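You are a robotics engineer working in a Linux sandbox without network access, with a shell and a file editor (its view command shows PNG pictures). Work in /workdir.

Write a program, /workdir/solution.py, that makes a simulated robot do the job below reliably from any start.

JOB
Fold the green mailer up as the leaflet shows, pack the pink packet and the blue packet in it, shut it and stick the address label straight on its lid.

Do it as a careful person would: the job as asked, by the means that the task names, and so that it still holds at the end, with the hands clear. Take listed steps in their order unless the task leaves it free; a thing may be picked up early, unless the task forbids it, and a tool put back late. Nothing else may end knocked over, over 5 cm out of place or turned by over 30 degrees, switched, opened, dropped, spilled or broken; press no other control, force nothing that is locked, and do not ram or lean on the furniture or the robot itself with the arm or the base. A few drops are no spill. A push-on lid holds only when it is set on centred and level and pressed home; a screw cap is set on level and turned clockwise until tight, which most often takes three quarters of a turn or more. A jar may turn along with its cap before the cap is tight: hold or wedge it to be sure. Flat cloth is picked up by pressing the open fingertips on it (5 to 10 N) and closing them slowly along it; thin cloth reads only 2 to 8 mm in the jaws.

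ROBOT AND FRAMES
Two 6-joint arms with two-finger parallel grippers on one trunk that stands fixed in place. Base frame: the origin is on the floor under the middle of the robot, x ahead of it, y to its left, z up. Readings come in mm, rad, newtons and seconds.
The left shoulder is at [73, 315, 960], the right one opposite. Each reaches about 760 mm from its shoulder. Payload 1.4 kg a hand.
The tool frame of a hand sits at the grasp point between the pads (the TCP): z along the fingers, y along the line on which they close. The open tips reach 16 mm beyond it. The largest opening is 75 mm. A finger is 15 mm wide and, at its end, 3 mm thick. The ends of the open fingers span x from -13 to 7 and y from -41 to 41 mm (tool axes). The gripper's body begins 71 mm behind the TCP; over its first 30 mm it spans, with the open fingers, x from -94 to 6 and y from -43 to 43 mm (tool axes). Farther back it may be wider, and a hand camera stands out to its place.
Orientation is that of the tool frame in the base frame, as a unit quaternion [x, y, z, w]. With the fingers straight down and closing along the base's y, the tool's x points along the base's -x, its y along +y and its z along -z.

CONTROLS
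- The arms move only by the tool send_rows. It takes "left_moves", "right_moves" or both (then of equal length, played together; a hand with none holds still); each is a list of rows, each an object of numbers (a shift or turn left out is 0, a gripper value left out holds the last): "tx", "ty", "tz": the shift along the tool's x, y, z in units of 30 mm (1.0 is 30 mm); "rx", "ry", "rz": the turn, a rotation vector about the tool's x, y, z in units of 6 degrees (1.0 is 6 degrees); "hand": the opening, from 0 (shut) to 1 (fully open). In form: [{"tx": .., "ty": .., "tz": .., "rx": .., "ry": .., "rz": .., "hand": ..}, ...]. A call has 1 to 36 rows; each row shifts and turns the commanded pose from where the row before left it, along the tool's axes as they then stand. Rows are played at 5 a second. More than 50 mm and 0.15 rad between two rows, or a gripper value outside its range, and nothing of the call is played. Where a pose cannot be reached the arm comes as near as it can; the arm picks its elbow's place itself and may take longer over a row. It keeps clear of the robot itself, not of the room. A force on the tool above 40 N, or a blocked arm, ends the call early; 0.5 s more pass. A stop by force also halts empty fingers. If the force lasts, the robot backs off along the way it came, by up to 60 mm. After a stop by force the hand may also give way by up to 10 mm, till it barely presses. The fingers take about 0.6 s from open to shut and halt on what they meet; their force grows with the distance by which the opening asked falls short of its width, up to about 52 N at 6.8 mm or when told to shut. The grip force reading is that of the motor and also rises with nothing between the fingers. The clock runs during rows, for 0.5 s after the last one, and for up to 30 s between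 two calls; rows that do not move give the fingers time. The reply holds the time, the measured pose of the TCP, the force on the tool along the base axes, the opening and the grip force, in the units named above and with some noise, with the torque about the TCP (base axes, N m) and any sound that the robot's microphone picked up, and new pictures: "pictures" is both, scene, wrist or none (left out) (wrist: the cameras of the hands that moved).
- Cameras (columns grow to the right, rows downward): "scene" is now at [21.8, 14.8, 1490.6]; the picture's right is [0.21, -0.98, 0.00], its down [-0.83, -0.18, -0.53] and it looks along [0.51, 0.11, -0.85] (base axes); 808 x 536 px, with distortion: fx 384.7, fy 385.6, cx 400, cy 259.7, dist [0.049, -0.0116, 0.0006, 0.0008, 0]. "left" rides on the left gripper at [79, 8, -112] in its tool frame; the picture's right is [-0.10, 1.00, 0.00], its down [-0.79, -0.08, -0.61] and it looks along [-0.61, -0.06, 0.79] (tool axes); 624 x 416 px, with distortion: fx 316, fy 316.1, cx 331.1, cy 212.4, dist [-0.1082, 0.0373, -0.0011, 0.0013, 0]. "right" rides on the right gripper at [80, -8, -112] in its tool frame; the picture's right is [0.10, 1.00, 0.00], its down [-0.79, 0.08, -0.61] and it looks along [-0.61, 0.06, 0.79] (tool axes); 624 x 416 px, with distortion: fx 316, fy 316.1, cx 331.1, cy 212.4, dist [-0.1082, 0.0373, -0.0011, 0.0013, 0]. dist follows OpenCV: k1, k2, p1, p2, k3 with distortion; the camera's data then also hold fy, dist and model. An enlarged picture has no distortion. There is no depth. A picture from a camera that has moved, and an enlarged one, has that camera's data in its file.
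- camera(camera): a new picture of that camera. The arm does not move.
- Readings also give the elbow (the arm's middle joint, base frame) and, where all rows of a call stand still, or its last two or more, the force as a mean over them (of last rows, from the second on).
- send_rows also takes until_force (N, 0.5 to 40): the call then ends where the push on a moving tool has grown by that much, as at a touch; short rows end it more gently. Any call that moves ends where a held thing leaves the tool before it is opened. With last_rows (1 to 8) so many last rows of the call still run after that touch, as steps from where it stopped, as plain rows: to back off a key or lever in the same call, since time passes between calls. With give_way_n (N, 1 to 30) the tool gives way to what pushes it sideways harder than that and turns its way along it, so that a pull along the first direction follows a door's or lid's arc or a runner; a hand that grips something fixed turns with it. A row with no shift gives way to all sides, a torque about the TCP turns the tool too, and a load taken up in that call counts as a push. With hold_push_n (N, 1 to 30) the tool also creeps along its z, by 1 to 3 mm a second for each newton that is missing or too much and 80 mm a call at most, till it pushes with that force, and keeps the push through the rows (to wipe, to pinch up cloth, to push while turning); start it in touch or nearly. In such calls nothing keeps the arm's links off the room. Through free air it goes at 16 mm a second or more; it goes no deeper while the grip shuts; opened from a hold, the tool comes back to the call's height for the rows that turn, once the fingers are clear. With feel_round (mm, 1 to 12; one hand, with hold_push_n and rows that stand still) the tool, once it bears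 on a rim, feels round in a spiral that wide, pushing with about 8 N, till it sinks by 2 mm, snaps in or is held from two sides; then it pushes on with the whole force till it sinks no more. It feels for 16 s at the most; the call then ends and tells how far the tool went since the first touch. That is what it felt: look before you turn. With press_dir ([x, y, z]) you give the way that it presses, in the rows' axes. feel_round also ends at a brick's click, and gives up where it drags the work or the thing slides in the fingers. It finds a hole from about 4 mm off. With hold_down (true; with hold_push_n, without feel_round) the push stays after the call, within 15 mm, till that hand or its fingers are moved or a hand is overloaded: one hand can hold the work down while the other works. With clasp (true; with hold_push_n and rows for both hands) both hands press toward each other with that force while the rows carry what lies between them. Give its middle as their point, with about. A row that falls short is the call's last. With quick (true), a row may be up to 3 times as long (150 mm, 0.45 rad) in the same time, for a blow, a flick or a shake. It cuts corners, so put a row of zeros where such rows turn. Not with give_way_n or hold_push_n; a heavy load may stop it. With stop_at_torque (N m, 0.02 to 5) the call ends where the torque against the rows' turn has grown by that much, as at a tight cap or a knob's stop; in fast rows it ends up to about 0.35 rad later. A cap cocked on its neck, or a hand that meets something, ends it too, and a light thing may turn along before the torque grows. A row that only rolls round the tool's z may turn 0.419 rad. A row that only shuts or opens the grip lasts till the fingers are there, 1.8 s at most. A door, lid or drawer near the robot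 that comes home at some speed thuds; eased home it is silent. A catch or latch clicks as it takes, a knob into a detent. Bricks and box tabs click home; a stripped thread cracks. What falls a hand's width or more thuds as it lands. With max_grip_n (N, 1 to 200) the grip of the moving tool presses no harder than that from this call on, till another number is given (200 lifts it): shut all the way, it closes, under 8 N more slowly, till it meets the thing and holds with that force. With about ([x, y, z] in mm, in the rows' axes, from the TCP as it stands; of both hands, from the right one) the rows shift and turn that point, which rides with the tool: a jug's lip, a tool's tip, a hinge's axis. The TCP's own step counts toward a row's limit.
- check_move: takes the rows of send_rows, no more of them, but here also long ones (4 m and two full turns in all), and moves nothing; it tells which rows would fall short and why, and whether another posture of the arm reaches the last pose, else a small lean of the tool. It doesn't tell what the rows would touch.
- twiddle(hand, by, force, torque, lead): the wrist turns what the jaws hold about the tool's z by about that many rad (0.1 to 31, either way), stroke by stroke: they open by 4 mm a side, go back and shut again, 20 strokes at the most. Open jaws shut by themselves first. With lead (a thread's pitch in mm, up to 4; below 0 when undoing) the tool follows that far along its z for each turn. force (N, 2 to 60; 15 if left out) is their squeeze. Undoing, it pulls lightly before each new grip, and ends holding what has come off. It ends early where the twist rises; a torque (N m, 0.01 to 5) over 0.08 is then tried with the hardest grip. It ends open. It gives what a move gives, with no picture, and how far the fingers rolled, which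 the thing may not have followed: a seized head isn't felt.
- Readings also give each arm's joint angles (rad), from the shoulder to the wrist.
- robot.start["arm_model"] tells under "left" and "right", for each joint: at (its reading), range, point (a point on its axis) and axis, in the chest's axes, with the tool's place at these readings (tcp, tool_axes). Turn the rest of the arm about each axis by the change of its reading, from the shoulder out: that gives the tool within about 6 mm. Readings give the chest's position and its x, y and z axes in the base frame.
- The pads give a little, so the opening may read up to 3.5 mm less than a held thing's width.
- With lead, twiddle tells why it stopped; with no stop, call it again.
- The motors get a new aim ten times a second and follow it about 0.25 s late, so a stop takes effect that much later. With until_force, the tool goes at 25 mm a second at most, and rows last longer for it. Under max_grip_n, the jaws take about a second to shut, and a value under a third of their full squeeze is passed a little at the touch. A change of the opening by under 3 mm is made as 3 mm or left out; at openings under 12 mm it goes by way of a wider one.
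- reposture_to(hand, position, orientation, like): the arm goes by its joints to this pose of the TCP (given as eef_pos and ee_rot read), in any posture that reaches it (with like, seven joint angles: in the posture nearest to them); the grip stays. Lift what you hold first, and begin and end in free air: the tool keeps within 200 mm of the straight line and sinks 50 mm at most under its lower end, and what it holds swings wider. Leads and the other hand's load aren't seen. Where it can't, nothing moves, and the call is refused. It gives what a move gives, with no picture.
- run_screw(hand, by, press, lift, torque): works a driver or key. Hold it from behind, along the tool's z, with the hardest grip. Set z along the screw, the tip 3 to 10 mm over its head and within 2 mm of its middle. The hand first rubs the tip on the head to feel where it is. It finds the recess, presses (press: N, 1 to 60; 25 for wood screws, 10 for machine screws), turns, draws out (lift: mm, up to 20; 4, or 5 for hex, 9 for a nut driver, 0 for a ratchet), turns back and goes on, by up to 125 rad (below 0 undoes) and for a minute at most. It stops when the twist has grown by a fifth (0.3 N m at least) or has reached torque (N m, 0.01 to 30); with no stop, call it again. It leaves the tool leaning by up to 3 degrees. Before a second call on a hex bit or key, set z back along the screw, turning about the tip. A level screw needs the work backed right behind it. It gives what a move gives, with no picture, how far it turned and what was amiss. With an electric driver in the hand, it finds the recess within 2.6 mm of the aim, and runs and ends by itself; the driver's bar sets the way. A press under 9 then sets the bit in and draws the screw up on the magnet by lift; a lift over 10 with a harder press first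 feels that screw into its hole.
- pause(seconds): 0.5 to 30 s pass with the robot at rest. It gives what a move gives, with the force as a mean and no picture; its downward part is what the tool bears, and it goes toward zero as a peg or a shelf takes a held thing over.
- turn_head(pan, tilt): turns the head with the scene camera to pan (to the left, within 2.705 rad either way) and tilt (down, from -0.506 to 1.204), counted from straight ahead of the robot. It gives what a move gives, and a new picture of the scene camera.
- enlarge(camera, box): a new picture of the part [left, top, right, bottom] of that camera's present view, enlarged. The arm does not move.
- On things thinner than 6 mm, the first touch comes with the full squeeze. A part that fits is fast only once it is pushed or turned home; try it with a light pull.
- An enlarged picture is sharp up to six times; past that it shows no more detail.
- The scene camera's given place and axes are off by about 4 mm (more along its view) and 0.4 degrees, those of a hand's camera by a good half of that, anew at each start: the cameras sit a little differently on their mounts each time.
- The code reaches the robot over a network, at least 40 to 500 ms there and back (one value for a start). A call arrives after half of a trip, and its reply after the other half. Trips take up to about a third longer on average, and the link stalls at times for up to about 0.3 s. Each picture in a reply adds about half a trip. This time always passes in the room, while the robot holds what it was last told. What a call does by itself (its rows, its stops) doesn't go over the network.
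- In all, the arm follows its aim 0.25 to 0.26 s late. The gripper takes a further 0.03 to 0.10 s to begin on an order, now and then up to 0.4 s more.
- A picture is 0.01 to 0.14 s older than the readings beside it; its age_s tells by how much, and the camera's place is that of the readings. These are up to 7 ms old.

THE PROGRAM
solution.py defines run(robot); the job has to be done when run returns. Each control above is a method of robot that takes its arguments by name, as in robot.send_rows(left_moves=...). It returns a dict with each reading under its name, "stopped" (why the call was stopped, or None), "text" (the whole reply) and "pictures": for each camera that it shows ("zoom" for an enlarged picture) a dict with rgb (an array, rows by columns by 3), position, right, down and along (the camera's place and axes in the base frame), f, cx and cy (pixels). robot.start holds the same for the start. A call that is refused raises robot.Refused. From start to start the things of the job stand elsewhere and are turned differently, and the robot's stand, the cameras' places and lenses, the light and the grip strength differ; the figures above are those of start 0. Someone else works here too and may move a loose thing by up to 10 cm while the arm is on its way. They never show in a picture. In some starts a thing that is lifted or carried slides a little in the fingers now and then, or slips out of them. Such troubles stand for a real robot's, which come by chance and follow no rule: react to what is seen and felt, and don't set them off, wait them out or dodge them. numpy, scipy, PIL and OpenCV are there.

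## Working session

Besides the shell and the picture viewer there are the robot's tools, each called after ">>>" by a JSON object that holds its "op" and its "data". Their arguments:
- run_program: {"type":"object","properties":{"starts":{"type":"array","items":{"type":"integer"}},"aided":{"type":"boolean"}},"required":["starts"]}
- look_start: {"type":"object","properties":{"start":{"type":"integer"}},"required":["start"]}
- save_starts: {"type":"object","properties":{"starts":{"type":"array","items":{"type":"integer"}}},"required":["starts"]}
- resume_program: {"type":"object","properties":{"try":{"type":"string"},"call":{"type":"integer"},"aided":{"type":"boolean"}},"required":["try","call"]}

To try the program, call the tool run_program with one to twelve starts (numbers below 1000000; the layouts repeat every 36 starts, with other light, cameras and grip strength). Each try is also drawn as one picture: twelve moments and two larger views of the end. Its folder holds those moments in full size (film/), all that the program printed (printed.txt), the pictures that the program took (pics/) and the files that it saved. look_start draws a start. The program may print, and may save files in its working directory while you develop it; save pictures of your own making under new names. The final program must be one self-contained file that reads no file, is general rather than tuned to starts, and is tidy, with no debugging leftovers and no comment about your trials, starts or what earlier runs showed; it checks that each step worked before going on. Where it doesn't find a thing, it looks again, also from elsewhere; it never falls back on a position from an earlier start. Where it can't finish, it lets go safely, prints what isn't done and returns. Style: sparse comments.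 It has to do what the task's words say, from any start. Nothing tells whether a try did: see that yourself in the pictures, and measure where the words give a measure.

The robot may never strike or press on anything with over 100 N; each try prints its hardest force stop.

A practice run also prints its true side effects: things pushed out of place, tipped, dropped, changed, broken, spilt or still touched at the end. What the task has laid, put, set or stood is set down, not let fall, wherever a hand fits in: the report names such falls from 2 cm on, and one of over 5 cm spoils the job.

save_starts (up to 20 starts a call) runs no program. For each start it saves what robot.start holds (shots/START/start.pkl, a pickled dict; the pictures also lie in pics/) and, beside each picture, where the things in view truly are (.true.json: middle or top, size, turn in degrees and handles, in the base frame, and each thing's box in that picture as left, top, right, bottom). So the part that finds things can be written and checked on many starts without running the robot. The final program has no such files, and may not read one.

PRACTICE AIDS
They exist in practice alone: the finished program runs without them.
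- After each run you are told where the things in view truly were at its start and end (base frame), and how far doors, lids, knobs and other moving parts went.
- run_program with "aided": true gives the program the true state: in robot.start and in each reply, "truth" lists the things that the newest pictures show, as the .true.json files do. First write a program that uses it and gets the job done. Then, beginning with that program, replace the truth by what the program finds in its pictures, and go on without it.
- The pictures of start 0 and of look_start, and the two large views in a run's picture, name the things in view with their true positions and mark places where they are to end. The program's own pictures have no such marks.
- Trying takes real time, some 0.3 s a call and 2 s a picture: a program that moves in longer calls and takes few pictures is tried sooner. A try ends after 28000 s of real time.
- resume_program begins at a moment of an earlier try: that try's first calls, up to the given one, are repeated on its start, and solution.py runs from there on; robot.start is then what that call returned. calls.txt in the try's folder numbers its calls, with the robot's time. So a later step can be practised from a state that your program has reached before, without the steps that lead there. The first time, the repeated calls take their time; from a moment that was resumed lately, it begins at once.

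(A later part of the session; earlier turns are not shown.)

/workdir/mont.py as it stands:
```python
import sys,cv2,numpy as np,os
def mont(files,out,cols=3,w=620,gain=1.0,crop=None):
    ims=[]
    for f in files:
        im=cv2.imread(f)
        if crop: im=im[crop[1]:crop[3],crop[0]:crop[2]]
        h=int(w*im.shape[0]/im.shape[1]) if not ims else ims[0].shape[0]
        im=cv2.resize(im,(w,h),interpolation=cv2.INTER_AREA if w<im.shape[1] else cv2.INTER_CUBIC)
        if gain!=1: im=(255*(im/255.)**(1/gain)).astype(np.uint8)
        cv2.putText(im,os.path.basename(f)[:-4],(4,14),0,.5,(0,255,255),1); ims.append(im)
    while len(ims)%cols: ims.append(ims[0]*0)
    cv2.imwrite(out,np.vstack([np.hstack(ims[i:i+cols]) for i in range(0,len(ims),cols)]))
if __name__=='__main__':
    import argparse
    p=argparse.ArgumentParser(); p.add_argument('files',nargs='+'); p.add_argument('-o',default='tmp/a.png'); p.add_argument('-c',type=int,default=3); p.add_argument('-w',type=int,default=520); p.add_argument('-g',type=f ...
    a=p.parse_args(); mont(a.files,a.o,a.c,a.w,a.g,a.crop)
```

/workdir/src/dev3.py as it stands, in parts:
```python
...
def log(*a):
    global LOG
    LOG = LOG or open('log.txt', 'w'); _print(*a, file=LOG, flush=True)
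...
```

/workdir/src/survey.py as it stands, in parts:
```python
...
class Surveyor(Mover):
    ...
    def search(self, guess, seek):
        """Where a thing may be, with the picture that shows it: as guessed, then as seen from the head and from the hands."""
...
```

```bash
cd /workdir && cat src/mover.py src/blank.py
```

```text
class Mover(Body):
    """Moves the hands among the things on the table."""

    def __init__(self, robot):
        super().__init__(robot)
        self.place, self.angles, self.table, self.room = np.eye(4), dict.fromkeys(PANELS, 0.0), None, None
        self.loose, self.others, self.cramped = {}, [], Counter()

    def furnish(self, *without):
        loose = [apply(T, SOLIDS[name]) for name, T in self.loose.items() if name not in without]
        self.room = Shape(*TRUNK.solids, *(apply(self.table, wall) for wall in WALLS), *loose, *self.others, pitch=2000)

    def on_table(self, points):
        """How far the points lie behind the table's front edge."""
        return apply(inverse(self.table), points)[..., 0] + DEPTH

    def hand(self, side):
        return self.right if side > 0 else self.left

    def stage(self, hands, angles=None, place=None):
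        return Stage(hands, self.place if place is None else place, {**self.angles, **(angles or {})})

    def best(self, make, ranges, others=(), ways=((),)):
        """The room that the best of the ways leaves, and that way (a tuple of first arguments for make) with its settings."""
        found = []
        for way in ways:
            settings, least = choose(partial(make, *way), self.room, ranges, others)
            found.append((least, [*way, *settings]))
            if least > 6:
                break
        return max(found, key=lambda f: f[0], default=(-math.inf, []))

    def approved(self, what, make, least, settings):
        self.planned(what, make, settings)
        if least < -4 - 2 * min(3, self.cramped[what]):
            self.cramped[what] += 1
            raise NoRoom(f"there is no room to {what}")
        return settings

    def plan(self, what, make, *choices, **more):
        return self.approved(what, make, *self.best(make, *choices, **more))

    def resting(self, arm):
        wall = 300 - apply(inverse(self.table), [290, 300, TABLE])[1]
        return Touch(posed(attitude(-15 * arm.side, 20), [290, min(420 * arm.side, wall - 125), 1040]))

    def rest(self, *arms):
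        for arm in arms or self.arms:
            if gap(arm.goal, self.resting(arm).pose)[0] > 15:
                self.travel(arm, self.resting(arm))
                self.noted("rest", arm)
                self.relax(arm)

    def route(self, arm, touch, wanted):
        """Joint positions by which the arm gets to the pose, as clear of everything as may be."""
        other = self.hand(arm.side)
        opening = max(touch.opening, arm.grip * WIDEST)

        def spare(q):
            hands = {arm: Touch(arm.true_pose(q), opening), other: Touch(other.goal, other.grip * WIDEST)}
            found = margins(self.stage(hands), self.room)
            return np.array([found["hands"]] + [found[f"{arm.name} {name}"] for name in ("trunk", "table", "room", "fingers", "card")])

        def lack(q):
            T = arm.true_pose(q)
            needed = np.min([least - 2 + 0.2 * gap(T, end)[0] for least, end in zip(given, ends)], axis=0)
            return np.maximum(np.minimum(needed, wanted) - spare(q), 0) @ [1, 0.5, 1, 2, 0.5, 1]

        ends = [arm.goal, touch.pose]
        poses = [shifted(T, d) for T in ends for k in (50, 120, 200) for d in (k * UP, -k * T[:3, 2], k * unit([-0.3, arm.side, 1]))]
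        poses += [shifted(blend(*ends, 0.5), [x, y * arm.side, z]) for x, y, z in ((0, 0, 120), (0, 120, 80), (-80, 60, 160))]
        nodes = [arm.aim, arm.solve(touch.pose)] + [q for q in map(arm.solve, poses + [self.resting(arm).pose]) if arm.at_ease(q, 0.03)]
        given = [spare(q) for q in nodes[:2]]
        cost = np.linalg.norm((np.array(nodes)[:, None] - nodes) * [2, 2, 2, 1, 1, 1], axis=2) + 0.05
        tried = set()
        while True:
            before, way = dijkstra(cost, indices=0, return_predecessors=True)[1], [1]
            while way[0]:
                way.insert(0, before[way[0]])
            new = [leg for leg in zip(way, way[1:]) if leg not in tried]
            if not new:
                self.noted("route", arm, sum(cost[leg] for leg in zip(way, way[1:])), way)
                return [nodes[i] for i in way]
            for i, j in new:
                along = np.linspace(nodes[i], nodes[j], int(cost[i, j] / 0.09) + 3)
                cost[i, j] = cost[j, i] = cost[i, j] + (max(map(lack, along)) / 5) ** 2
                tried |= {(i, j), (j, i)}

    def travel(self, arm, touch, clearance=24.0):
        way = self.route(arm, touch, clearance)
        path = [q for start, end in zip(way, way[1:]) for q in self.sweep(arm, start, end)]
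        grips = np.where(np.arange(len(path)) < len(path) // 2, arm.grip, touch.opening / WIDEST)
        if not self.play({arm: arm.check(path)}, {arm: grips}, {arm: np.zeros((len(path), 6))}):
            raise Failed(f"the {arm.name} arm was stopped on its way")

    def glide(self, *steps, step=15.0, rows=1, pace=1, **options):
        """Take the hands through these touches in straight lines, with their forces and openings."""
        arms = list(steps[0])
        paths, grips, leads = ({arm: [] for arm in arms} for _ in range(3))
        last = {arm: (arm.goal, arm.grip, arm.lead) for arm in arms}
        for hands in steps:
            sizes = [gap(last[arm][0], hands[arm].pose) for arm in arms]
            jaws = max(abs(t.opening - last[arm][1] * WIDEST) * t.force.any() for arm, t in hands.items())
            n = max(rows, *(math.ceil(max(d / step, a / 0.1, jaws / 6) / pace) for d, a in sizes))
            for arm in arms:
                touch, (T, grip, lead) = hands[arm], last[arm]
                last[arm] = touch.pose, touch.opening / WIDEST, arm.lean(arm.solve(touch.pose), touch.force, touch.at)
                for s in np.arange(1, n + 1) / n:
                    paths[arm] += arm.check([arm.solve(blend(T, touch.pose, s))])
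                    grips[arm].append(min(1.0, max(0.0, grip + s * (last[arm][1] - grip))))
                    leads[arm].append(lead + s * (last[arm][2] - lead))
        if not self.play(paths, grips, leads, pace, **options):
            raise Failed("a hand was stopped")

    def guide(self, steps, limit=5.0, give=5.0, astray=math.inf, optional=0):
        """Take the hands through these touches, pressing harder or less as they lag or run ahead; the last may be optional."""
        slip = {arm: np.zeros(3) for arm in steps[0]}
        extra = {arm: np.zeros(3) for arm in steps[0]}
        sent = []
        for hands, left in zip(steps, range(len(steps))[::-1]):
            for attempt in range(3 if left else 6):
                sent.append({arm: t._replace(pose=shifted(t.pose, slip[arm] @ t.axes), force=t.force + extra[arm] @ t.axes)
                             for arm, t in hands.items()})
                try:
                    self.glide(sent[-1], rows=1 if attempt else 2)
                except Failed:
                    if left >= optional:
                        raise
                    return self.glide(sent[-max(3, attempt + 2)], rows=3)
                lags = []
                for arm, t in hands.items():
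                    miss, free = t.axes @ (apply(t.pose, t.at) - apply(arm.pose, t.at)), t.axes[:t.free]
                    lag = miss[:t.free] + slip[arm][:t.free]
                    slip[arm][t.free:] = np.clip(-miss[t.free:], -give, give)
                    more = 0.8 * np.linalg.solve(free @ arm.give(t.at) @ free.T + np.eye(t.free), lag) + 0.04 * lag
                    extra[arm][:t.free] = np.clip(extra[arm][:t.free] + more, -limit, limit)
                    lags.append(np.linalg.norm(lag))
                    self.trace(arm, t, miss, extra[arm])
                    if abs(miss[1]) > astray and left >= optional:
                        raise Failed("a finger strays on the card")
                if max(lags) < (4 if left else 2):
                    break
            if max(lags) > 15 and left >= optional:
                raise Failed("the card does not follow the hand")

    def approach(self, arm, touch, away, check=None):
        """Bring the hand to the touch from that far away, without its force."""
        self.travel(arm, backed(touch, away))
        if check:
            check()
        self.glide(*[{arm: backed(touch, (left + 4 * touch.force.any()) * unit(away))} for left in (9, 4, 0)])
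        self.settle(arm, tries=2)

    def press(self, hands, away=45 * UP):
        (arm, touch), = hands.items()
        self.approach(arm, touch, away)
        self.glide({arm: touch}, rows=4)

    def leave(self, arm, away, opening=None):
        touch = Touch(arm.goal, arm.grip * WIDEST)
        steps = [touch, touch] if arm.lead.any() else []
        if opening is not None:
            touch = touch._replace(opening=opening)
            steps += [touch] * 3
        least = min(0, margins(self.stage({arm: touch}), self.room)[arm.name + " room"] - 4)
        for shift in strung(NONE, away, 20)[1:]:
            spare, q = margins(self.stage({arm: backed(touch, shift)}), self.room), arm.solve(shifted(touch.pose, shift))
            if spare[arm.name + " trunk"] < -8 or spare[arm.name + " room"] < least or arm.slack(q) < -0.02:
                break
            steps.append(backed(touch, shift))
        self.glide(*[{arm: t} for t in steps or [touch]], step=20)

    def withdraw(self, *arms):
        """Let go, draw the fingers out and go to rest, as far as each of these can be done."""
        busy = [arm for arm in arms if gap(arm.goal, self.resting(arm).pose)[0] > 15]
        for arm in sorted(busy, key=lambda arm: -arm.pose[2, 3]):
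            with suppress(Failed, self.robot.Refused):
                self.relax(arm)
                gripped = arm.opening > 1
                away = np.maximum(-90 * arm.pose[:3, 2], [-90, -90, -10])
                self.leave(arm, away, min(WIDEST, arm.opening + gripped * (22 if away[2] > 45 else 55)))
        for arm in busy:
            with suppress(Failed, self.robot.Refused):
                self.travel(arm, self.resting(arm)._replace(opening=arm.grip * WIDEST))
def mirrored(points):
    return [(-u, v) for u, v in points][::-1]


def symmetric(points):
    return points + mirrored(points)


def blank_panels():
    """Panels by name: parent, a point on the crease, the direction away from it, and the outline."""
    ear = [(85.4, 62.7), (136, 62.7), (139.5, 65.6), (139.5, 104.3), (115.3, 118), (85.4, 120.5)]
    panels = {
        "base": (None, (0, 59), (0, -1), symmetric([(88.5, -59), (88.5, 59)])),
        "front": ("base", (0, -59), (0, -1),
                  symmetric([(5.2, -113.1), (9.1, -117), (10.5, -122.2), (85.4, -122.2), (85.4, -59)])),
        "back": ("base", (0, 59), (0, 1), symmetric([(85.4, 59), (85.4, 122)])),
        "lid": ("back", (0, 122), (0, 1), symmetric([(77.3, 122), (77.3, 236.4)])),
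        "tuck": ("lid", (0, 236.4), (0, 1),
                 symmetric([(72, 236.4), (72, 271.5), (70.2, 279.8), (65.8, 286.9), (59, 291.8), (50.5, 293.4)])),
    }
    right = {
        "front ear": ("front", 85.4, [(u, -v) for u, v in ear][::-1]),
        "back ear": ("back", 85.4, ear),
        "wing": ("lid", 77.3, [(77.3, 124), (93.7, 130.8), (104, 138.4), (117, 152.8), (130.7, 173.5),
                               (130.7, 211.6), (77.3, 229.6)]),
        "outer": ("base", 88.5, [(88.5, -60.1), (151.3, -60.1), (151.3, 60.1), (88.5, 60.1)]),
        "top": ("outer", 151.3, [(151.3, -56.1), (158, -56.1), (158, 56.1), (151.3, 56.1)]),
        "inner": ("top", 158, [(158, -56), (219.1, -53), (219.1, 53), (158, 56)]),
    }
    for s in (1, -1):
        for name, (parent, u, outline) in right.items():
            parent = (parent, s) if parent in right else parent
            panels[name, s] = (parent, (s * u, 0), (s, 0), outline if s > 0 else mirrored(outline))
    return panels


PANELS = blank_panels()
CARD = 3.0


@lru_cache(4096)
def creased(name, angle):
    _, point, away, _ = PANELS[name]
    return nudge(np.array([0, 0, 0, away[1], -away[0], 0]) * math.radians(angle), np.array([*point, CARD / 2]))


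def panel_pose(name, angles):
    """A panel's move from its place in the flat blank, for crease angles in degrees. The base may tip about its back edge."""
    return panel_pose(PANELS[name][0], angles) @ creased(name, angles.get(name, 0.0)) if name else np.eye(4)


def folded(angles):
    return {name: panel_pose(name, angles) for name in PANELS}


def crease_line(name, angles):
    """A point on a crease, and the axis about which it folds."""
    _, point, away, _ = PANELS[name]
    T = panel_pose(name, angles)
    return apply(T, [*point, CARD / 2]), T[:3, :3] @ [away[1], -away[0], 0]


@lru_cache(None)
def panel_size(name):
    """A panel's length along its crease, and its width from there."""
    _, point, away, outline = PANELS[name]
    out = (np.array(outline) - point) @ away
    return np.ptp(np.array(outline)[out < 0.1] @ away[::-1]), out.max()


def crease_moment(name, angle, rest):
    """The moment (N mm) that holds a crease at this angle."""
    spring = max(12.0, 0.44 * abs(angle) + 5, 0.8 * abs(rest) + 9)
    ears = np.interp(angle, [135, 143], [0, 250]) if name in ("front", "back") else 0
    return ears + 1.35 * panel_size(name)[0] * min(1.0, max(-1.0 if rest < 10 else -0.2, (angle - rest) / spring))


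def sprung_back(angle):
    return math.copysign(max(0.0, 0.56 * abs(angle) - 5), angle)
```

```bash
cd /workdir && python3 mont.py runs/097_start98/s008_glance.jpg runs/097_start98/s009_tuck.jpg runs/097_start98/s010_tuck.jpg runs/097_start98/s011_free.jpg runs/097_start98/s038_tuck.jpg runs/097_start98/s039_tuck.jpg -c 2 -w 900; for r in runs/096_start98 runs/096_start73 runs/092_start75; do echo $r; grep -n -A32 "tuck the lid in" $r/log.txt | cut -c1-150 | grep -v glance | head -30; done
```

```text
runs/096_start98
308:== 22 tuck the lid in | call 660 t 1252.4 real 2275 cpu 59
309-  plan shut the lid [16, 20, -26, 72, 12, 23] {}
312-     r miss [1.1 0.8 0.8] F [0. 0. 0.] extra [0.1 0.1] read [1.6 0.2 0.7]
313-     r miss [-1.2 -2.5  1.8] F [0.3 0.3 0. ] extra [ 0.1 -0.3] read [-0.6 -0.8 -1.5]
314-     r miss [ 0.4 -1.5  1.1] F [ 0.5  0.6 -0. ] extra [ 0.4 -0.5] read [ 0.5  3.  -0.8]
315-     r miss [1.3 1.3 1.1] F [ 0.8  0.5 -0. ] extra [ 0.9 -0.4] read [1.3 2.  0.4]
316-     r miss [0.1 1.3 1.5] F [1.3 0.4 0. ] extra [ 1.  -0.3] read [2.7 0.6 0.9]
317-     r miss [-8.4  5.8  1.6] F [1.5 3.2 0. ] extra [-1.2] read [ 0.3  3.1 -0.4]
318-     r miss [-3.9  6.3  2.3] F [1.5 3.2 0. ] extra [-1.8] read [ 0.3  4.7 -0.2]
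319-     r miss [-1.3  6.2  1.9] F [ 2.2  3.3 -0. ] extra [-2.] read [ 2.9  3.8 -0.2]
320-     r miss [-3.1  6.   1.6] F [ 3.   3.4 -0. ] extra [-2.5] read [3.1 4.4 0.3]
321-     r miss [-2.2  6.4  1.3] F [ 3.4  3.4 -0. ] extra [-3.] read [3.2 3.4 0.5]
322-     r miss [-1.2  6.1  1.9] F [3.4 3.4 0. ] extra [-3.2] read [3.6 3.7 0.2]
323-     r miss [-1.2  0.1  2.5] F [ 4.  -0.4  0. ] extra [-0.4  0.2] read [ 4.2  0.3 -0.7]
324-     r miss [-0.2  0.4  2.7] F [ 4.  -0.1  0. ] extra [-0.6  0.3] read [ 4.5  0.5 -1.1]
325-  home [-0.  3.  2.] [ 1. -0. 13.]
326-  look s097 299 46 [398, -197, 740] -78 true [402, -193, 741] -78 
327-== 23 take the label | call 696 t 1319.3 real 2372 cpu 61
328-  find s098 label [540, -399, 815] -82 1.21 true [544, -396, 815] -82
329-  plan stick the label on [-1, 11, 18, 43, 41, 3, 78] {}
330-  peel [0. 0. 1.] [-2.  0.  2.]
331-== 24 stick the label on | call 706 t 1339.6 real 2398 cpu 62
332-  plan lay the label [43, 37, -5, 69] {}
333-  find s099 label at [516, -425, 815] -63 -0.31 true [410, -208, 890] -71 tilt 55
335-  look s101 296 47 [397, -199, 740] -77 true [402, -194, 741] -77 
336-== 25 rub the label down | call 724 t 1380.8 real 2480 cpu 63
337-  find s102 label at [399, -211, 804] -77 0.92 true [403, -208, 804] -76 tilt 2
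338-  plan rub the label down [42, -9, 108] {}
339-  label [-5. -2.  0.] 1.0
340-  look s103 296 47 [397, -198, 740] -77 true [402, -194, 741] -77 
runs/096_start73
291:== 21 tuck the lid in | call 619 t 1339.1 real 2420 cpu 77
292-  plan shut the lid [18, 20, -26, 66, 10, 34] {}
295-     r miss [ 0.5  0.2 -0.7] F [0. 0. 0.] extra [0.1 0. ] read [2.2 1.1 1.6]
296-     r miss [ 0.  -0.5 -1. ] F [ 0.3  0.3 -0. ] extra [ 0.2 -0.1] read [2.1 2.2 1.1]
297-     r miss [-0.3 -1.2 -0.7] F [ 0.5  0.6 -0. ] extra [ 0.2 -0.3] read [ 1.4  2.5 -0.5]
298-     r miss [ 1.4  1.1 -0.5] F [ 0.8  0.5 -0. ] extra [ 0.8 -0.2] read [ 1.   2.6 -0.4]
299-     r miss [-0.1  0.2 -0. ] F [1.4 0.3 0. ] extra [ 0.7 -0.2] read [ 3.  -0.9 -1. ]
300-     r miss [-7.6  5.4  0. ] F [1.5 3.4 0. ] extra [-1.1] read [0.5 4.6 0.7]
301-     r miss [-1.9  5.3  0.2] F [1.5 3.4 0. ] extra [-1.4] read [-0.3  3.6 -0.5]
302-     r miss [-2.7  5.5 -0.9] F [2.2 3.5 0. ] extra [-1.8] read [ 2.2  5.2 -0.2]
303-     r miss [-3.1  5.5  0. ] F [3.  3.6 0. ] extra [-2.4] read [2.1 4.8 1.4]
304-     r miss [-2.2  5.7  0.9] F [3.4 3.5 0. ] extra [-2.8] read [3.9 5.1 0.2]
305-     r miss [-0.8  5.5  1.5] F [3.4 3.5 0. ] extra [-3.] read [ 1.3  5.2 -1.2]
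306-     r miss [-2.7 -1.4  0.3] F [ 4.  -0.4 -0. ] extra [-0.8  0.1] read [ 4.   0.6 -0.3]
307-     r miss [ 0.4 -1.2 -0.4] F [ 4.  -0.1 -0. ] extra [-0.5 -0.1] read [3.8 0.7 0.2]
308-  home [3. 1. 3.] [-1.  0. 12.]
309-  look s092 257 41 [374, -194, 740] -82 true [377, -193, 741] -82 Rw=95(90)
310-== 22 take the label | call 654 t 1412.6 real 2529 cpu 81
311-  find s093 label [411, -403, 815] -73 1.21 true [414, -404, 815] -73
312-  plan stick the label on [-1, 20, 26, 48, 38, 2, 74] {}
313-  peel [1. 1. 0.] [-2.  4.  0.]
314-== 23 stick the label on | call 663 t 1434.8 real 2559 cpu 81
315-  plan lay the label [49, 38, 2, 73] {}
316-  find s094 label at [422, -404, 815] -74 0.00 true [388, -209, 895] -76 tilt 58
318-  look s096 256 41 [374, -196, 740] -82 true [377, -194, 741] -82 Rw=95(90)
319-== 24 rub the label down | call 682 t 1480.0 real 2650 cpu 82
320-  find s097 label at [375, -209, 804] -82 0.93 true [377, -208, 805] -81 tilt 2
321-  plan rub the label down [39, -9, 100] {}
322-  label [-5. -2. -0.] -0.0
323-  look s098 256 43 [374, -195, 740] -82 true [377, -194, 741] -82 Rw=95(90)
runs/092_start75
372:== 21 tuck the lid in | call 721 t 1383.5 real 2117 cpu 63
373-  plan shut the lid [18, 20, -26, 54, 17, 89] {}
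376-     r miss [ 0.2  0.8 -0.9] F [0. 0. 0.] extra [-0.1  0.2] read [1.6 0.  0.4]
377-     r miss [-3.8 -1.7  1.3] F [ 0.3  0.3 -0. ] extra [-0.9  0.3] read [ 2.3  1.7 -0.5]
378-     r miss [-2.4 -1.   1.7] F [ 0.3  0.3 -0. ] extra [-1.   0.4] read [ 1.6  0.8 -0.6]
379-     r miss [-1.6 -3.6  4.3] F [ 0.6  0.7 -0. ] extra [-1. -0.] read [ 0.8  3.  -0.7]
380-     r miss [-0.8 -1.1  4.8] F [ 0.9  0.5 -0. ] extra [-1.  -0.1] read [1.1 2.3 0.6]
381-     r miss [-2.  -2.8  4. ] F [1.7 0.2 0. ] extra [-1.  -0.5] read [2.4 1.7 0.8]
382-     r miss [-2.8 -2.1  5. ] F [1.7 0.2 0. ] extra [-1.  -0.9] read [ 2.  -1.6  0. ]
383-     r miss [-2.7 -2.3  4.4] F [1.7 0.2 0. ] extra [-1. -1.] read [ 3.3 -0.6  0. ]
384-     r miss [-3.3 -1.8  5.3] F [1.7 0.2 0. ] extra [-1. -1.] read [ 2.2  0.9 -0.3]
385-     r miss [-3.3 -1.9  4.8] F [1.7 0.2 0. ] extra [-1. -1.] read [ 1.7 -0.  -1. ]
386-     r miss [-3.3 -1.9  5. ] F [1.7 0.2 0. ] extra [-1. -1.] read [2.1 0.1 0.6]
387-* s140 tuck [370, -128, 741] -81 Lw=103 Rw=94 lid=49 open [0.0, 49.8]
388-     r miss [-11.3   3.5   3.8] F [1.5 3.6 0. ] extra [-1.8] read [0.1 6.2 0.1]
389-     r miss [-2.8  1.4  3.8] F [1.5 3.6 0. ] extra [-2.2] read [-0.8  3.2 -0.4]
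390-     r miss [-2.   1.6  5. ] F [2.2 3.7 0. ] extra [-2.5] read [1.7 3.6 0. ]
391-     r miss [-2.9  0.8  5.9] F [3.  3.8 0. ] extra [-3.1] read [2.4 2.7 1. ]
392-     r miss [-2.1  0.   5.4] F [3.5 3.8 0. ] extra [-3.6] read [2.9 3.5 1.4]
393-     r miss [-2.5 -0.7  6.5] F [3.5 3.8 0. ] extra [-4.] read [3.4 4.  1. ]
394-     r miss [-2.6 -0.   5.2] F [3.5 3.8 0. ] extra [-4.] read [1.5 6.5 1.4]
395-     r miss [-2.6 -0.2  5.6] F [3.5 3.8 0. ] extra [-4.] read [0.5 3.3 0.6]
396-     r miss [-2.6 -0.2  5.6] F [3.5 3.8 0. ] extra [-4.] read [1.9 3.  0.7]
397-     r miss [-2.6 -0.2  5.6] F [3.5 3.8 0. ] extra [-4.] read [1.7 3.4 0.8]
398-     r miss [-2.6 -0.2  5.6] F [3.5 3.8 0. ] extra [-4.] read [1.8 3.4 0.7]
399-* s141 tuck [371, -129, 741] -79 Lw=103 Rw=94 lid=68 tuck=115 open [0.0, 50.2]
400-* s142 free [366, -129, 741] -81 Lw=103 Rw=94 lid=84 tuck=95 open [0.0, 71.9]
401-     r miss [-3.9  2.6  3.8] F [ 4.  -0.4 -0. ] extra [-1.7  0.9] read [ 3.9 -1.3 -0.7]
402-     r miss [-4.5  2.3  4.6] F [ 4.  -0.4 -0. ] extra [-3.6  1.8] read [ 3.4  1.5 -0.9]
403-     r miss [-4.1  1.7  4.6] F [ 4.  -0.4 -0. ] extra [-5.3  2.6] read [ 1.6  1.9 -0.4]
```

View /workdir/tmp/a.png

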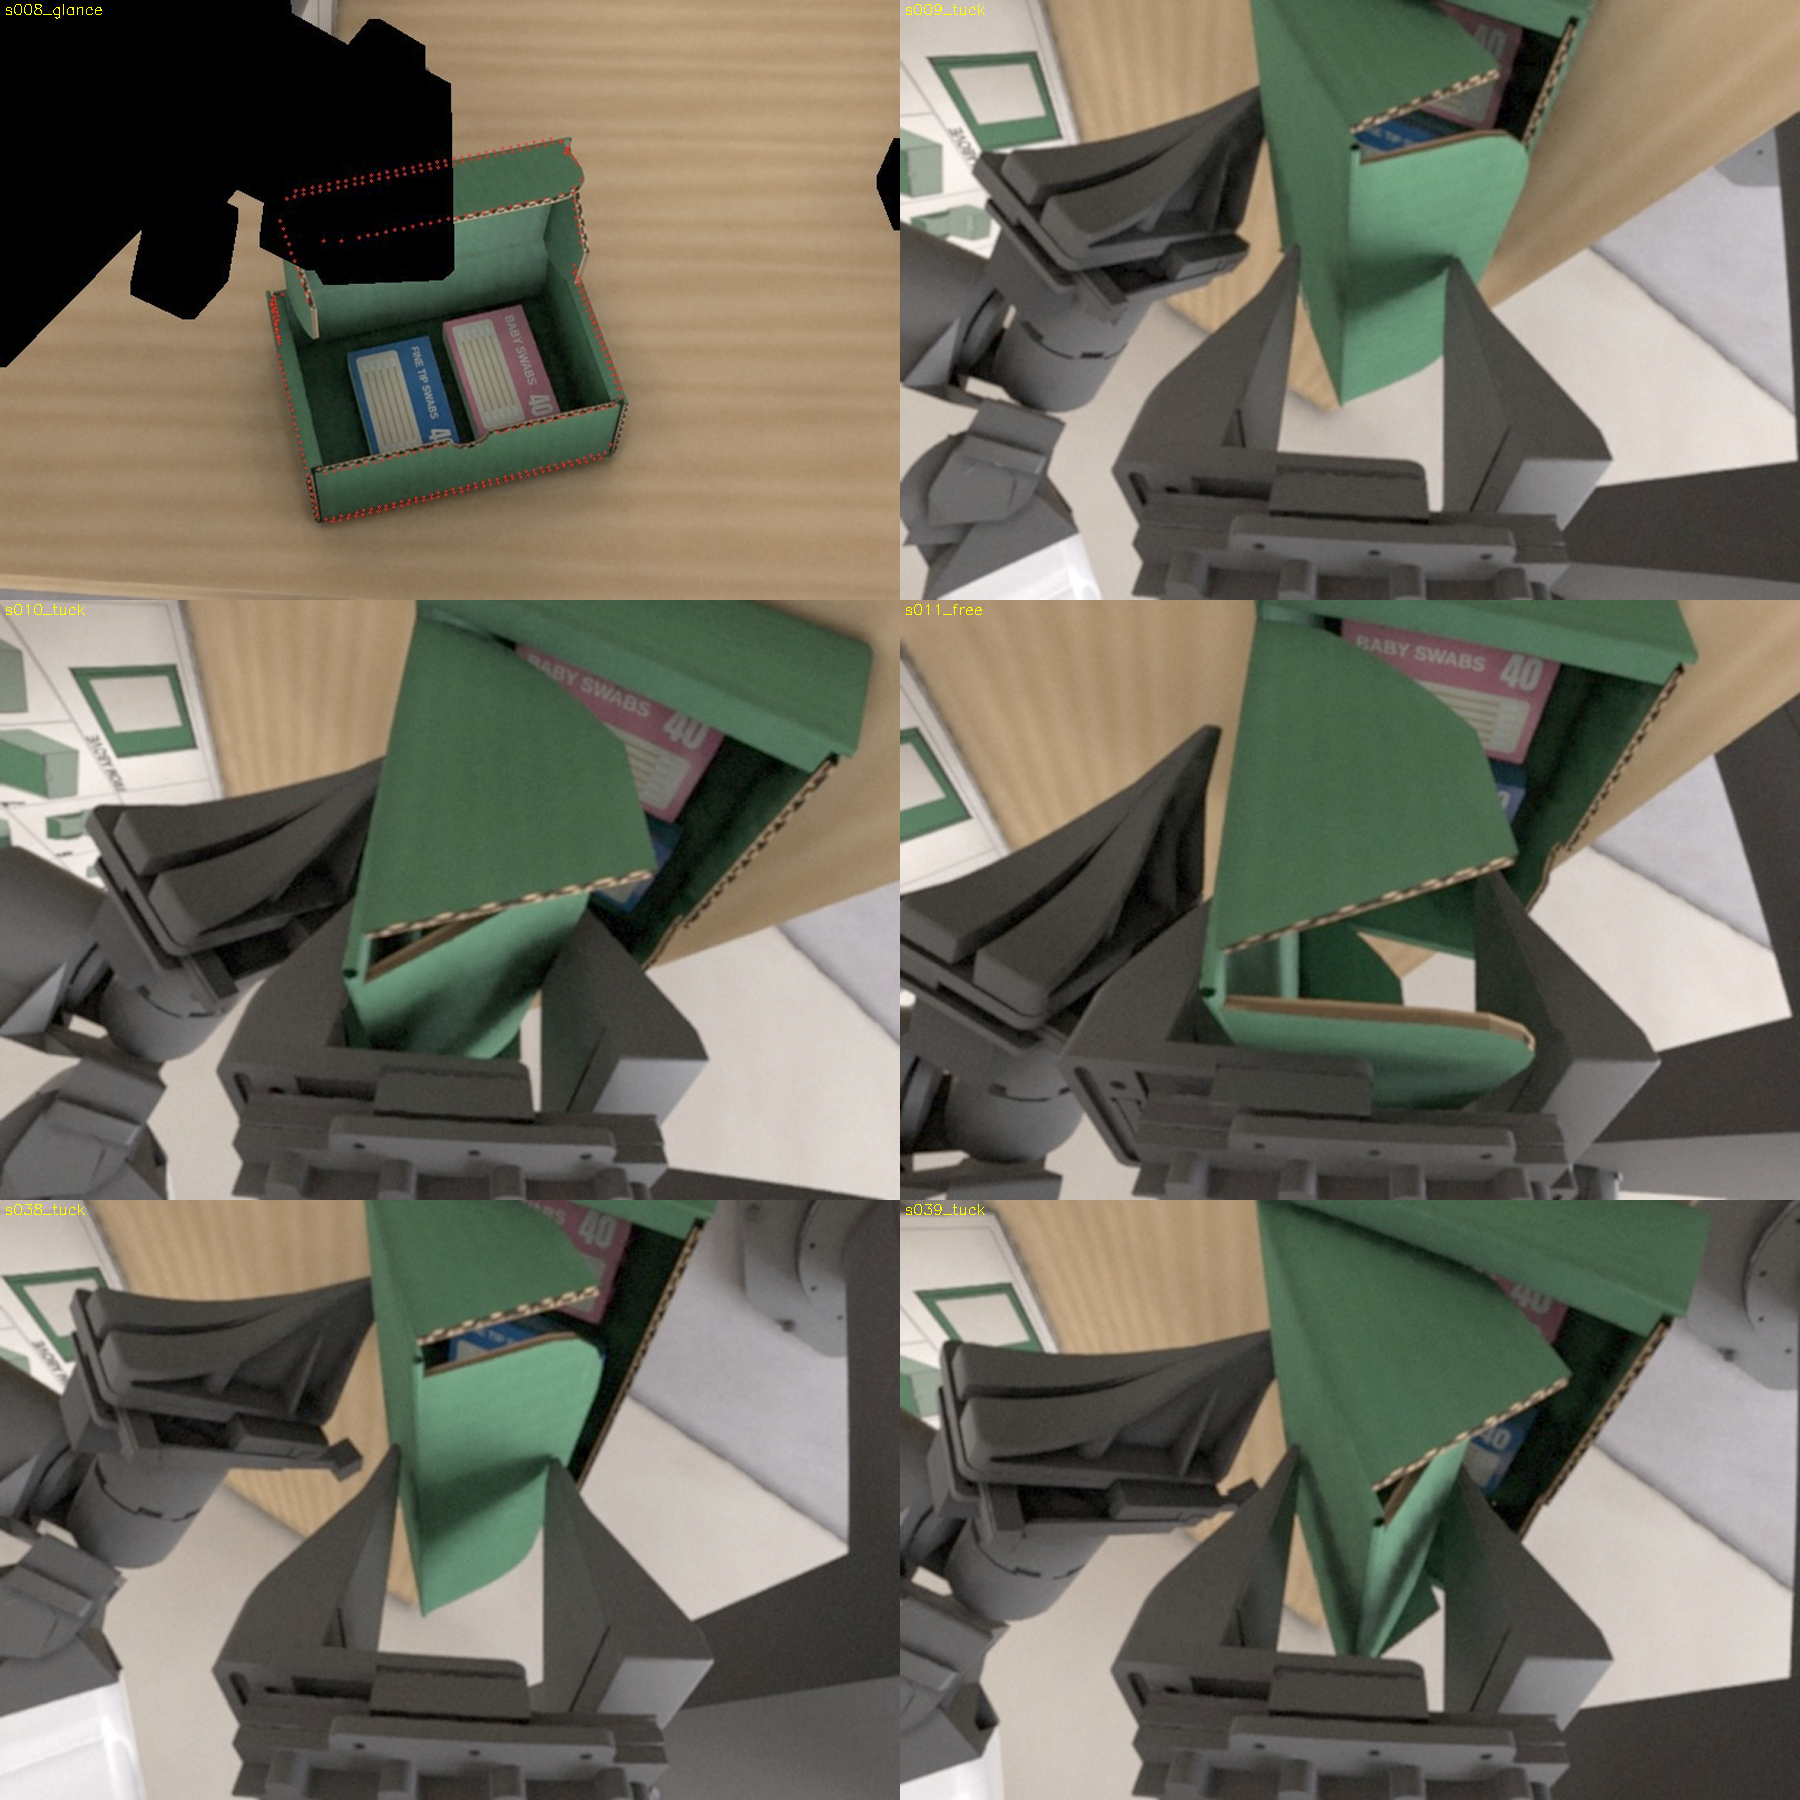

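```bash
cd /workdir && cat > tmp/tuckstat.py <<'E'
import glob,re
for f in sorted(glob.glob('runs/09[0-7]_start*/log.txt')):
    L=open(f).read().split('\n')
    for i,l in enumerate(L):
        if l.startswith('==') and 'tuck the lid in' in l:
            seg=[]
            for m in L[i+1:]:
                if m.startswith('=='): break
                seg.append(m)
            gl=[m for m in seg if 'glance' in m]
            pl=[m for m in seg if 'plan shut' in m]
            fail=[m for m in seg if 'FAILED' in m]
            one=[m for m in seg if re.search(r'extra \[\s*-?[\d.]+\s*\]',m)]
            ys=[float(re.search(r'miss \[\s*(\S+)\s+(\S+)',m).group(2)) for m in one]
            xs=[float(re.search(r'miss \[\s*(\S+)\s+(\S+)',m).group(1)) for m in one]
            ex=[float(re.search(r'extra \[\s*(-?[\d.]+)',m).group(1)) for m in one]
            Fy=[float(re.search(r'F \[\s*(\S+)\s+(\S+)',m).group(2)) for m in one]
            g=re.search(r'true (\[.*?\] \S+)(.*)',gl[-1]) if gl else None
            print(f[5:-8].ljust(13), g.group(1) if g else '', pl[-1][20:-3] if pl else '', 'y', ys[:1], ys[-1:], 'x', xs[-1:], 'ex', ex[-1:], 'Fy', Fy[:1], fail[0][:30] if fail else 'ok')
E
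python3 tmp/tuckstat.py
```

```text
090_start24   [452, 1, 741] -75 [18, 20, -26, 53, 20, 91] y [4.4] [4.3] x [2.0] ex [-0.8] Fy [3.4] FAILED the card does not follo
090_start24   [430, -11, 741] -79 [18, 20, -26, 53, 21, 96] y [4.8] [8.4] x [1.7] ex [-1.5] Fy [0.2] FAILED the card does not follo
090_start24   [410, -18, 741] -83 [18, 20, -26, 53, 21, 92] y [4.5] [-0.5] x [-2.0] ex [-3.6] Fy [3.2] FAILED the card does not follo
090_start24   [399, -20, 741] -86 [24, 35, -23, 66, 17, 23] y [7.1] [7.5] x [1.4] ex [-3.0] Fy [0.6] FAILED the card does not follo
090_start24   [390, -14, 741] -87 [19, 20, -26, 53, 22, 98] y [0.9] [11.5] x [-1.7] ex [-4.0] Fy [0.2] FAILED the card does not follo
090_start25   [404, -191, 741] -72 [17, 20, -26, 61, 10, 47] y [7.5] [3.1] x [-0.7] ex [-3.6] Fy [3.5] FAILED the card does not follo
090_start26   [405, -194, 742] -69 [16, 20, -26, 55, 15, 88] y [-21.6] [-22.5] x [45.2] ex [4.0] Fy [3.5] FAILED the card does not follo
090_start26   [391, -216, 741] -59 [18, 4, -22, 53, 25, 75] y [] [] x [] ex [] Fy [] FAILED the card does not follo
090_start26   [393, -216, 741] -58 [17, 3, -23, 53, 25, 75] y [] [] x [] ex [] Fy [] FAILED the card does not follo
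090_start26   [394, -216, 741] -58 [18, 2, -23, 53, 25, 75] y [] [] x [] ex [] Fy [] FAILED the card does not follo
090_start26   [397, -217, 741] -57 [17, 0, -24, 53, 25, 75] y [] [] x [] ex [] Fy [] FAILED the card does not follo
090_start28   [374, -191, 741] -81 [17, 12, -20, 65, 10, 37] y [7.6] [1.4] x [-1.4] ex [0.3] Fy [3.5] FAILED the card does not follo
090_start31   [384, -186, 741] -78 [22, 19, -26, 56, 15, 99] y [5.1] [4.2] x [-1.1] ex [-3.3] Fy [3.5] FAILED the card does not follo
090_start31   [360, -198, 741] -84 [19, 42, -22, 56, 14, 95] y [6.4] [3.9] x [1.2] ex [-1.5] Fy [2.7] FAILED the card does not follo
090_start31   [345, -214, 741] -87 [14, 12, -15, 57, 11, 82] {'left joints': (5, 0), 'left card': (5,  y [6.5] [1.8] x [1.0] ex [-0.5] Fy [2.8] ok
090_start32   [387, -191, 741] -79 [16, 22, -24, 56, 17, 98] y [3.0] [-1.6] x [0.2] ex [-4.0] Fy [3.5] FAILED the card does not follo
090_start32   [369, -198, 741] -86 [17, 30, -19, 69, 13, 26] y [10.8] [6.0] x [1.4] ex [-2.4] Fy [0.9] ok
090_start34   [402, -12, 741] -74 [18, 20, -26, 54, 25, 74] y [3.5] [1.4] x [0.1] ex [-2.3] Fy [3.6] FAILED the card does not follo
090_start34   [383, -25, 741] -78 [18, 20, -26, 54, 25, 74] y [4.2] [0.8] x [1.9] ex [-0.0] Fy [3.4] FAILED the card does not follo
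090_start34   [360, -35, 741] -82 [18, 17, -21, 53, 25, 75] y [5.7] [3.9] x [1.8] ex [-2.1] Fy [0.4] FAILED the card does not follo
090_start35   [446, 47, 742] -61 [18, 20, -26, 54, 25, 74] y [-25.0] [-25.8] x [50.0] ex [4.0] Fy [3.6] FAILED the card does not follo
090_start35   [406, 9, 741] -79 [19, 20, -26, 55, 20, 72] y [9.4] [1.5] x [-0.7] ex [-2.4] Fy [2.3] FAILED the card does not follo
090_start35   [395, 2, 741] -82 [18, 20, -26, 52, 23, 89] y [5.9] [8.7] x [-0.4] ex [-3.4] Fy [0.6] FAILED the card does not follo
091_start37   [376, -191, 741] -78 [16, 17, -23, 56, 13, 89] y [1.6] [-1.2] x [-0.7] ex [-1.6] Fy [3.4] ok
091_start38   [446, -2, 741] -75 [18, 20, -26, 56, 19, 67] y [4.0] [3.3] x [-0.5] ex [-1.5] Fy [3.5] ok
091_start41   [394, -27, 741] -77 [18, 20, -26, 54, 25, 74] y [4.7] [-0.1] x [1.6] ex [-1.1] Fy [3.3] ok
091_start42   [382, -188, 741] -78 [15, 10, -26, 55, 15, 91] y [4.8] [-5.4] x [-8.8] ex [-4.0] Fy [3.6] ok
091_start45   [398, -112, 741] -83 [16, 12, -26, 54, 15, 88] y [9.2] [4.5] x [-1.4] ex [-3.0] Fy [2.1] ok
091_start46   [379, -181, 741] -80 [15, 11, -26, 55, 14, 88] y [9.6] [4.6] x [2.0] ex [-0.1] Fy [2.3] ok
091_start62   [403, -192, 741] -74 [14, 32, -23, 56, 11, 88] {'left card': (5,  y [4.9] [4.2] x [0.7] ex [3.2] Fy [3.4] ok
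091_start63   [386, -185, 741] -82 [18, 20, -26, 66, 10, 35] y [8.2] [8.6] x [-1.5] ex [-4.0] Fy [3.6] ok
091_start65   [409, -189, 741] -78 [18, 20, -26, 71, 12, 24] y [5.8] [6.0] x [1.2] ex [-1.4] Fy [3.4] ok
091_start66   [383, -199, 741] -77 [14, 14, -21, 55, 13, 88] y [3.8] [-1.8] x [1.8] ex [0.9] Fy [3.2] ok
092_start119  [384, -61, 741] -81 [16, 13, -33, 42, 10, 88] {'left room': (3, 0), 'hands': (6,  y [3.7] [1.8] x [-0.5] ex [-2.3] Fy [3.5] ok
092_start40   [382, -192, 741] -83 [14, 20, -26, 75, 12, 19] y [5.3] [6.0] x [-2.0] ex [-3.8] Fy [3.6] ok
092_start43   [403, -187, 741] -75 [17, 20, -26, 63, 10, 42] y [4.8] [4.9] x [-1.1] ex [-2.6] Fy [3.5] ok
092_start44   [379, -186, 741] -84 [14, 20, -26, 69, 13, 18] y [5.7] [5.8] x [-1.1] ex [-3.2] Fy [3.4] ok
092_start48   [379, -196, 741] -79 [20, 25, -27, 56, 15, 94] y [5.5] [4.2] x [-1.3] ex [-2.6] Fy [3.2] ok
092_start49   [381, -189, 741] -80 [19, 29, -30, 56, 12, 90] y [11.2] [4.6] x [-1.3] ex [-3.1] Fy [2.3] ok
092_start50   [376, -189, 741] -78 [17, 7, -30, 56, 15, 93] y [3.8] [-1.6] x [0.9] ex [-0.4] Fy [3.3] ok
092_start54   [391, -21, 741] -76 [18, 20, -26, 54, 25, 74] y [7.7] [4.5] x [0.8] ex [-3.4] Fy [3.3] ok
092_start67   [428, -13, 741] -78 [18, 20, -26, 53, 20, 91] y [5.0] [0.4] x [0.2] ex [-1.5] Fy [3.4] ok
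092_start69   [388, 6, 741] -75 [18, 20, -26, 54, 25, 74] y [2.5] [-0.2] x [-1.1] ex [-2.0] Fy [3.4] ok
092_start75   [371, -128, 741] -81 [18, 20, -26, 54, 17, 89] y [3.5] [-0.2] x [-2.6] ex [-4.0] Fy [3.6] ok
095_start36   [417, -195, 741] -83 [14, 20, -26, 75, 10, 19] {'left joints': (4,  y [5.5] [4.3] x [-0.9] ex [-2.6] Fy [3.4] ok
095_start51   [374, -193, 741] -83 [18, 20, -26, 73, 12, 18] y [5.5] [6.1] x [-1.6] ex [-3.0] Fy [3.3] ok
095_start52   [398, -144, 741] -80 [19, 20, -26, 59, 14, 53] y [6.8] [5.2] x [-0.2] ex [-4.0] Fy [3.2] ok
095_start53   [374, -175, 741] -74 [21, 22, -26, 54, 21, 98] y [10.3] [5.6] x [-1.2] ex [-3.1] Fy [2.3] ok
095_start55   [380, -168, 741] -78 [17, 20, -26, 64, 18, 41] y [3.6] [-0.7] x [0.7] ex [-1.1] Fy [3.5] ok
095_start58   [382, -188, 741] -81 [17, 20, -26, 65, 11, 37] y [5.1] [5.5] x [-2.4] ex [-4.0] Fy [3.6] ok
095_start59   [385, -187, 741] -80 [18, 21, -26, 66, 10, 35] y [5.5] [5.0] x [0.2] ex [-2.3] Fy [3.5] ok
095_start60   [453, -4, 741] -75 [17, 17, -24, 67, 18, 34] y [3.3] [-0.2] x [1.4] ex [-1.6] Fy [3.5] ok
095_start64   [383, -194, 741] -79 [18, 20, -27, 75, 14, 19] y [7.1] [6.7] x [-1.7] ex [-3.5] Fy [3.4] ok
095_start70   [382, -170, 741] -79 [16, 30, -24, 54, 14, 88] y [4.6] [3.7] x [0.4] ex [-1.6] Fy [3.6] ok
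095_start71   [458, 32, 741] -68 [18, 20, -26, 52, 22, 89] y [3.7] [-0.7] x [-0.9] ex [-1.7] Fy [3.6] ok
096_start101  [411, -189, 741] -78 [17, 20, -26, 66, 10, 34] y [8.0] [8.5] x [-0.2] ex [-4.0] Fy [3.3] ok
096_start102  [370, 17, 741] -89 [18, 20, -26, 52, 24, 86] y [3.8] [2.2] x [1.2] ex [-1.7] Fy [3.4] ok
096_start104  [383, -178, 741] -83 [18, 20, -26, 64, 13, 40] y [5.5] [4.9] x [-1.6] ex [-2.6] Fy [3.6] ok
096_start241  [405, -194, 741] -78 [17, 20, -26, 69, 10, 29] y [6.5] [6.3] x [-2.0] ex [-3.2] Fy [3.6] ok
096_start73   [387, -191, 741] -81 [18, 20, -26, 66, 10, 34] y [5.4] [5.5] x [-0.8] ex [-3.0] Fy [3.4] ok
096_start74   [448, -4, 741] -76 [18, 20, -26, 53, 20, 91] y [0.8] [1.6] x [-1.6] ex [-1.3] Fy [3.6] ok
096_start77   [402, -15, 741] -75 [18, 20, -26, 54, 25, 74] y [4.1] [2.7] x [0.1] ex [-2.2] Fy [3.6] ok
096_start78   [390, -181, 741] -78 [16, 13, -26, 55, 13, 88] y [7.9] [3.4] x [-0.1] ex [-2.3] Fy [3.3] ok
096_start81   [387, -28, 741] -78 [18, 20, -26, 53, 19, 91] y [4.0] [4.2] x [-0.9] ex [-1.6] Fy [3.4] ok
096_start82   [373, -188, 741] -81 [17, 41, -26, 55, 14, 93] y [3.8] [1.5] x [0.8] ex [-1.6] Fy [3.3] ok
096_start98   [412, -190, 741] -77 [16, 20, -26, 72, 12, 23] y [5.8] [6.1] x [-1.2] ex [-3.2] Fy [3.2] ok
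096_start99   [391, -184, 741] -80 [16, 20, -26, 65, 11, 38] y [5.8] [6.1] x [-0.7] ex [-3.1] Fy [3.2] ok
097_start98   [440, -9, 741] -76 [17, 20, -26, 53, 19, 90] y [4.3] [-23.2] x [7.7] ex [4.0] Fy [3.5] FAILED the card does not follo
097_start98   [416, -14, 741] -77 [18, 20, -26, 52, 23, 88] y [-7.9] [-20.1] x [3.3] ex [4.0] Fy [2.1] FAILED the card does not follo
097_start98   [387, -21, 741] -79 [18, 20, -26, 54, 24, 74] y [1.3] [-17.1] x [6.8] ex [4.0] Fy [2.1] FAILED the card does not follo
097_start98   [355, -28, 741] -82 [18, 20, -26, 54, 25, 74] y [2.0] [-13.6] x [3.6] ex [4.0] Fy [2.1] ok
```

```bash
cd /workdir && grep -n "def nudging" -A28 src/*.py | cut -d- -f3- | head -50; grep -n "def swing_lid" -A22 tmp/final.py; grep -n "def flatten_wing" -A36 tmp/final.py | tail -22
```

```text
src/fold.py:17:    def nudging(self, angles, panel, along, depth, R, opening=0.0, finger=0, free=1, moments=None):
        """A fingertip on a panel's outer face, `depth` in from its edge, holding its crease at that angle."""
        angles = {**self.angles, **angles}
        _, crease, away, _ = PANELS[panel]
        T = panel_pose(panel, angles)
        out, normal = T[:3, :2] @ away, T[:3, 2]
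        edge = apply(T, [*(crease + np.multiply(away, panel_size(panel)[1]) + along * np.abs(away[::-1])), 0])
        flanks = np.concatenate([(FINGER[4:8] * [1, s, 1] - TIP) @ R.T for s in ([finger] if finger else [1, -1])])
        ride = np.clip(np.arctan2(flanks @ normal, flanks @ out).max(), 0, 1.2) if R[:, 2] @ out < 0 else 0
        corner = 5.5 * abs(R[:, 0] @ normal) + (1.2 if finger else 2.5) * abs(R[:, 1] @ normal)
        tip = edge - depth * (math.cos(ride) * out + math.sin(ride) * normal) - corner * normal
        contact = edge if ride else tip
        moments = {panel: crease_moment(panel, angles[panel], self.angles[panel]), **(moments or {})}
        levers = np.array([cross(axis, contact - point) for point, axis in (crease_line(name, angles) for name in moments)])
        force = np.linalg.solve(levers.T @ levers + 60 * np.eye(3), levers.T @ list(moments.values()))
        at, turned = TIP + [0, finger * (opening / 2 + 1.2), 0], self.place[:3, :3]
        axes = np.array([normal, out, cross(normal, out)]) @ turned.T
        return Touch(self.place @ posed(R, tip, at), opening, turned @ force, at, (), axes, free, depth + 10)

    def pinning(self, side, u, right, back, spin):
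        pose = self.place @ posed(leaning(right, back, spin, side), [side * u, 0, CARD + 2])
        return {self.hand(side): Touch(pose, force=-20 * UP, near=25)}

    def lift_front(self):
        """With one fingertip pressed on the base and the other against the front wall's edge, tip the hand till the crease gives."""
        def spanning(tilt, finger, v, height, push, side, u, lean):
            at = TIP + [0, side * finger * 36.5, 0]
            pose = self.place @ posed(turn([-1, 0, 0], tilt) @ leaning(lean, 0, 90, side), [side * u, v, height + 5 * abs(sin(lean))], at)
            return {self.hand(side): Touch(pose, 72, -push * UP, at, ("base", "front"))}
2020:    def swing_lid(self, grip):
2021-        left, angles = self.left, np.linspace(self.angles["lid"], 45, 12)
2022-        self.glide(*[{left: self.clamping(-1, angle, *grip).hands[left]._replace(force=-2.5 * UP)} for angle in angles])
2023-        self.robot.pause(seconds=4)
2024-        spot = self.plan("let the lid go", lambda *s: self.unclamping(-1, 16, grip, self.spot(*s)), [*SPOT[:2], (28, 0, 45)])
2025-        self.glide(*[self.clamping(-1, angle, *grip).hands for angle in (36, 26, 16)])
2026-        self.place, self.angles["lid"] = self.spot(*spot), 16
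2027-        self.glide(self.clamping(-1, 16, *grip).hands, rows=8)
2028-
2029-    def shut_lid(self):
2030-        """With the left hand as a stop behind the box, one right finger bends the tuck in and the other lowers the lid."""
2031-        left, right = self.arms
2032-        lid, rest = self.angles["lid"], np.clip(self.angles["tuck"], 52, 72)
2033-        if lid < 8:
2034-            self.wings_in.clear()
2035-            raise Failed("a wing has caught on a side wall")
2036-
2037-        def stopping(u, *lean):
2038-            return Touch(self.place @ posed(leaning(*lean, -1), [u, 63, 44]), on=("back", "lid"))
2039-
2040-        def tucking(angle, tuck, depth, u, lean, back):
2041-            moments = {"lid": 0.6 * crease_moment("lid", angle, lid) + np.interp(angle, [43, 62], [0, 240]), "tuck": 0.85 * crease_moment("tuck", tuck, rest)}
2042-            touch = self.nudging({"lid": angle, "tuck": tuck}, "tuck", u, depth, turn([-1, 0, 0], back) @ leaning(lean, 0, 90), 50, 1, 2, moments)
2006-        self.hold(arm, 1, 0)
2007-        self.glide(self.clamping(side, lid, *grip).hands, rows=2)
2008-        if not 4 < arm.opening < 12:
2009-            raise Failed("a wing did not fold")
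2010-        self.angles["wing", side] = 100
2011-        self.wings_in.add(side)
2012-        if side < 0:
2013-            self.leave(other, 65 * UP, 24)
2014-            self.rest(other)
2015-            self.swing_lid(grip)
2016-        self.glide(*[stage.hands for stage in self.unclamping(side, self.angles["lid"], grip)], rows=8)
2017-        if side > 0:
2018-            self.leave(other, 65 * UP, 24)
2019-
2020-    def swing_lid(self, grip):
2021-        left, angles = self.left, np.linspace(self.angles["lid"], 45, 12)
2022-        self.glide(*[{left: self.clamping(-1, angle, *grip).hands[left]._replace(force=-2.5 * UP)} for angle in angles])
2023-        self.robot.pause(seconds=4)
2024-        spot = self.plan("let the lid go", lambda *s: self.unclamping(-1, 16, grip, self.spot(*s)), [*SPOT[:2], (28, 0, 45)])
2025-        self.glide(*[self.clamping(-1, angle, *grip).hands for angle in (36, 26, 16)])
2026-        self.place, self.angles["lid"] = self.spot(*spot), 16
2027-        self.glide(self.clamping(-1, 16, *grip).hands, rows=8)
```

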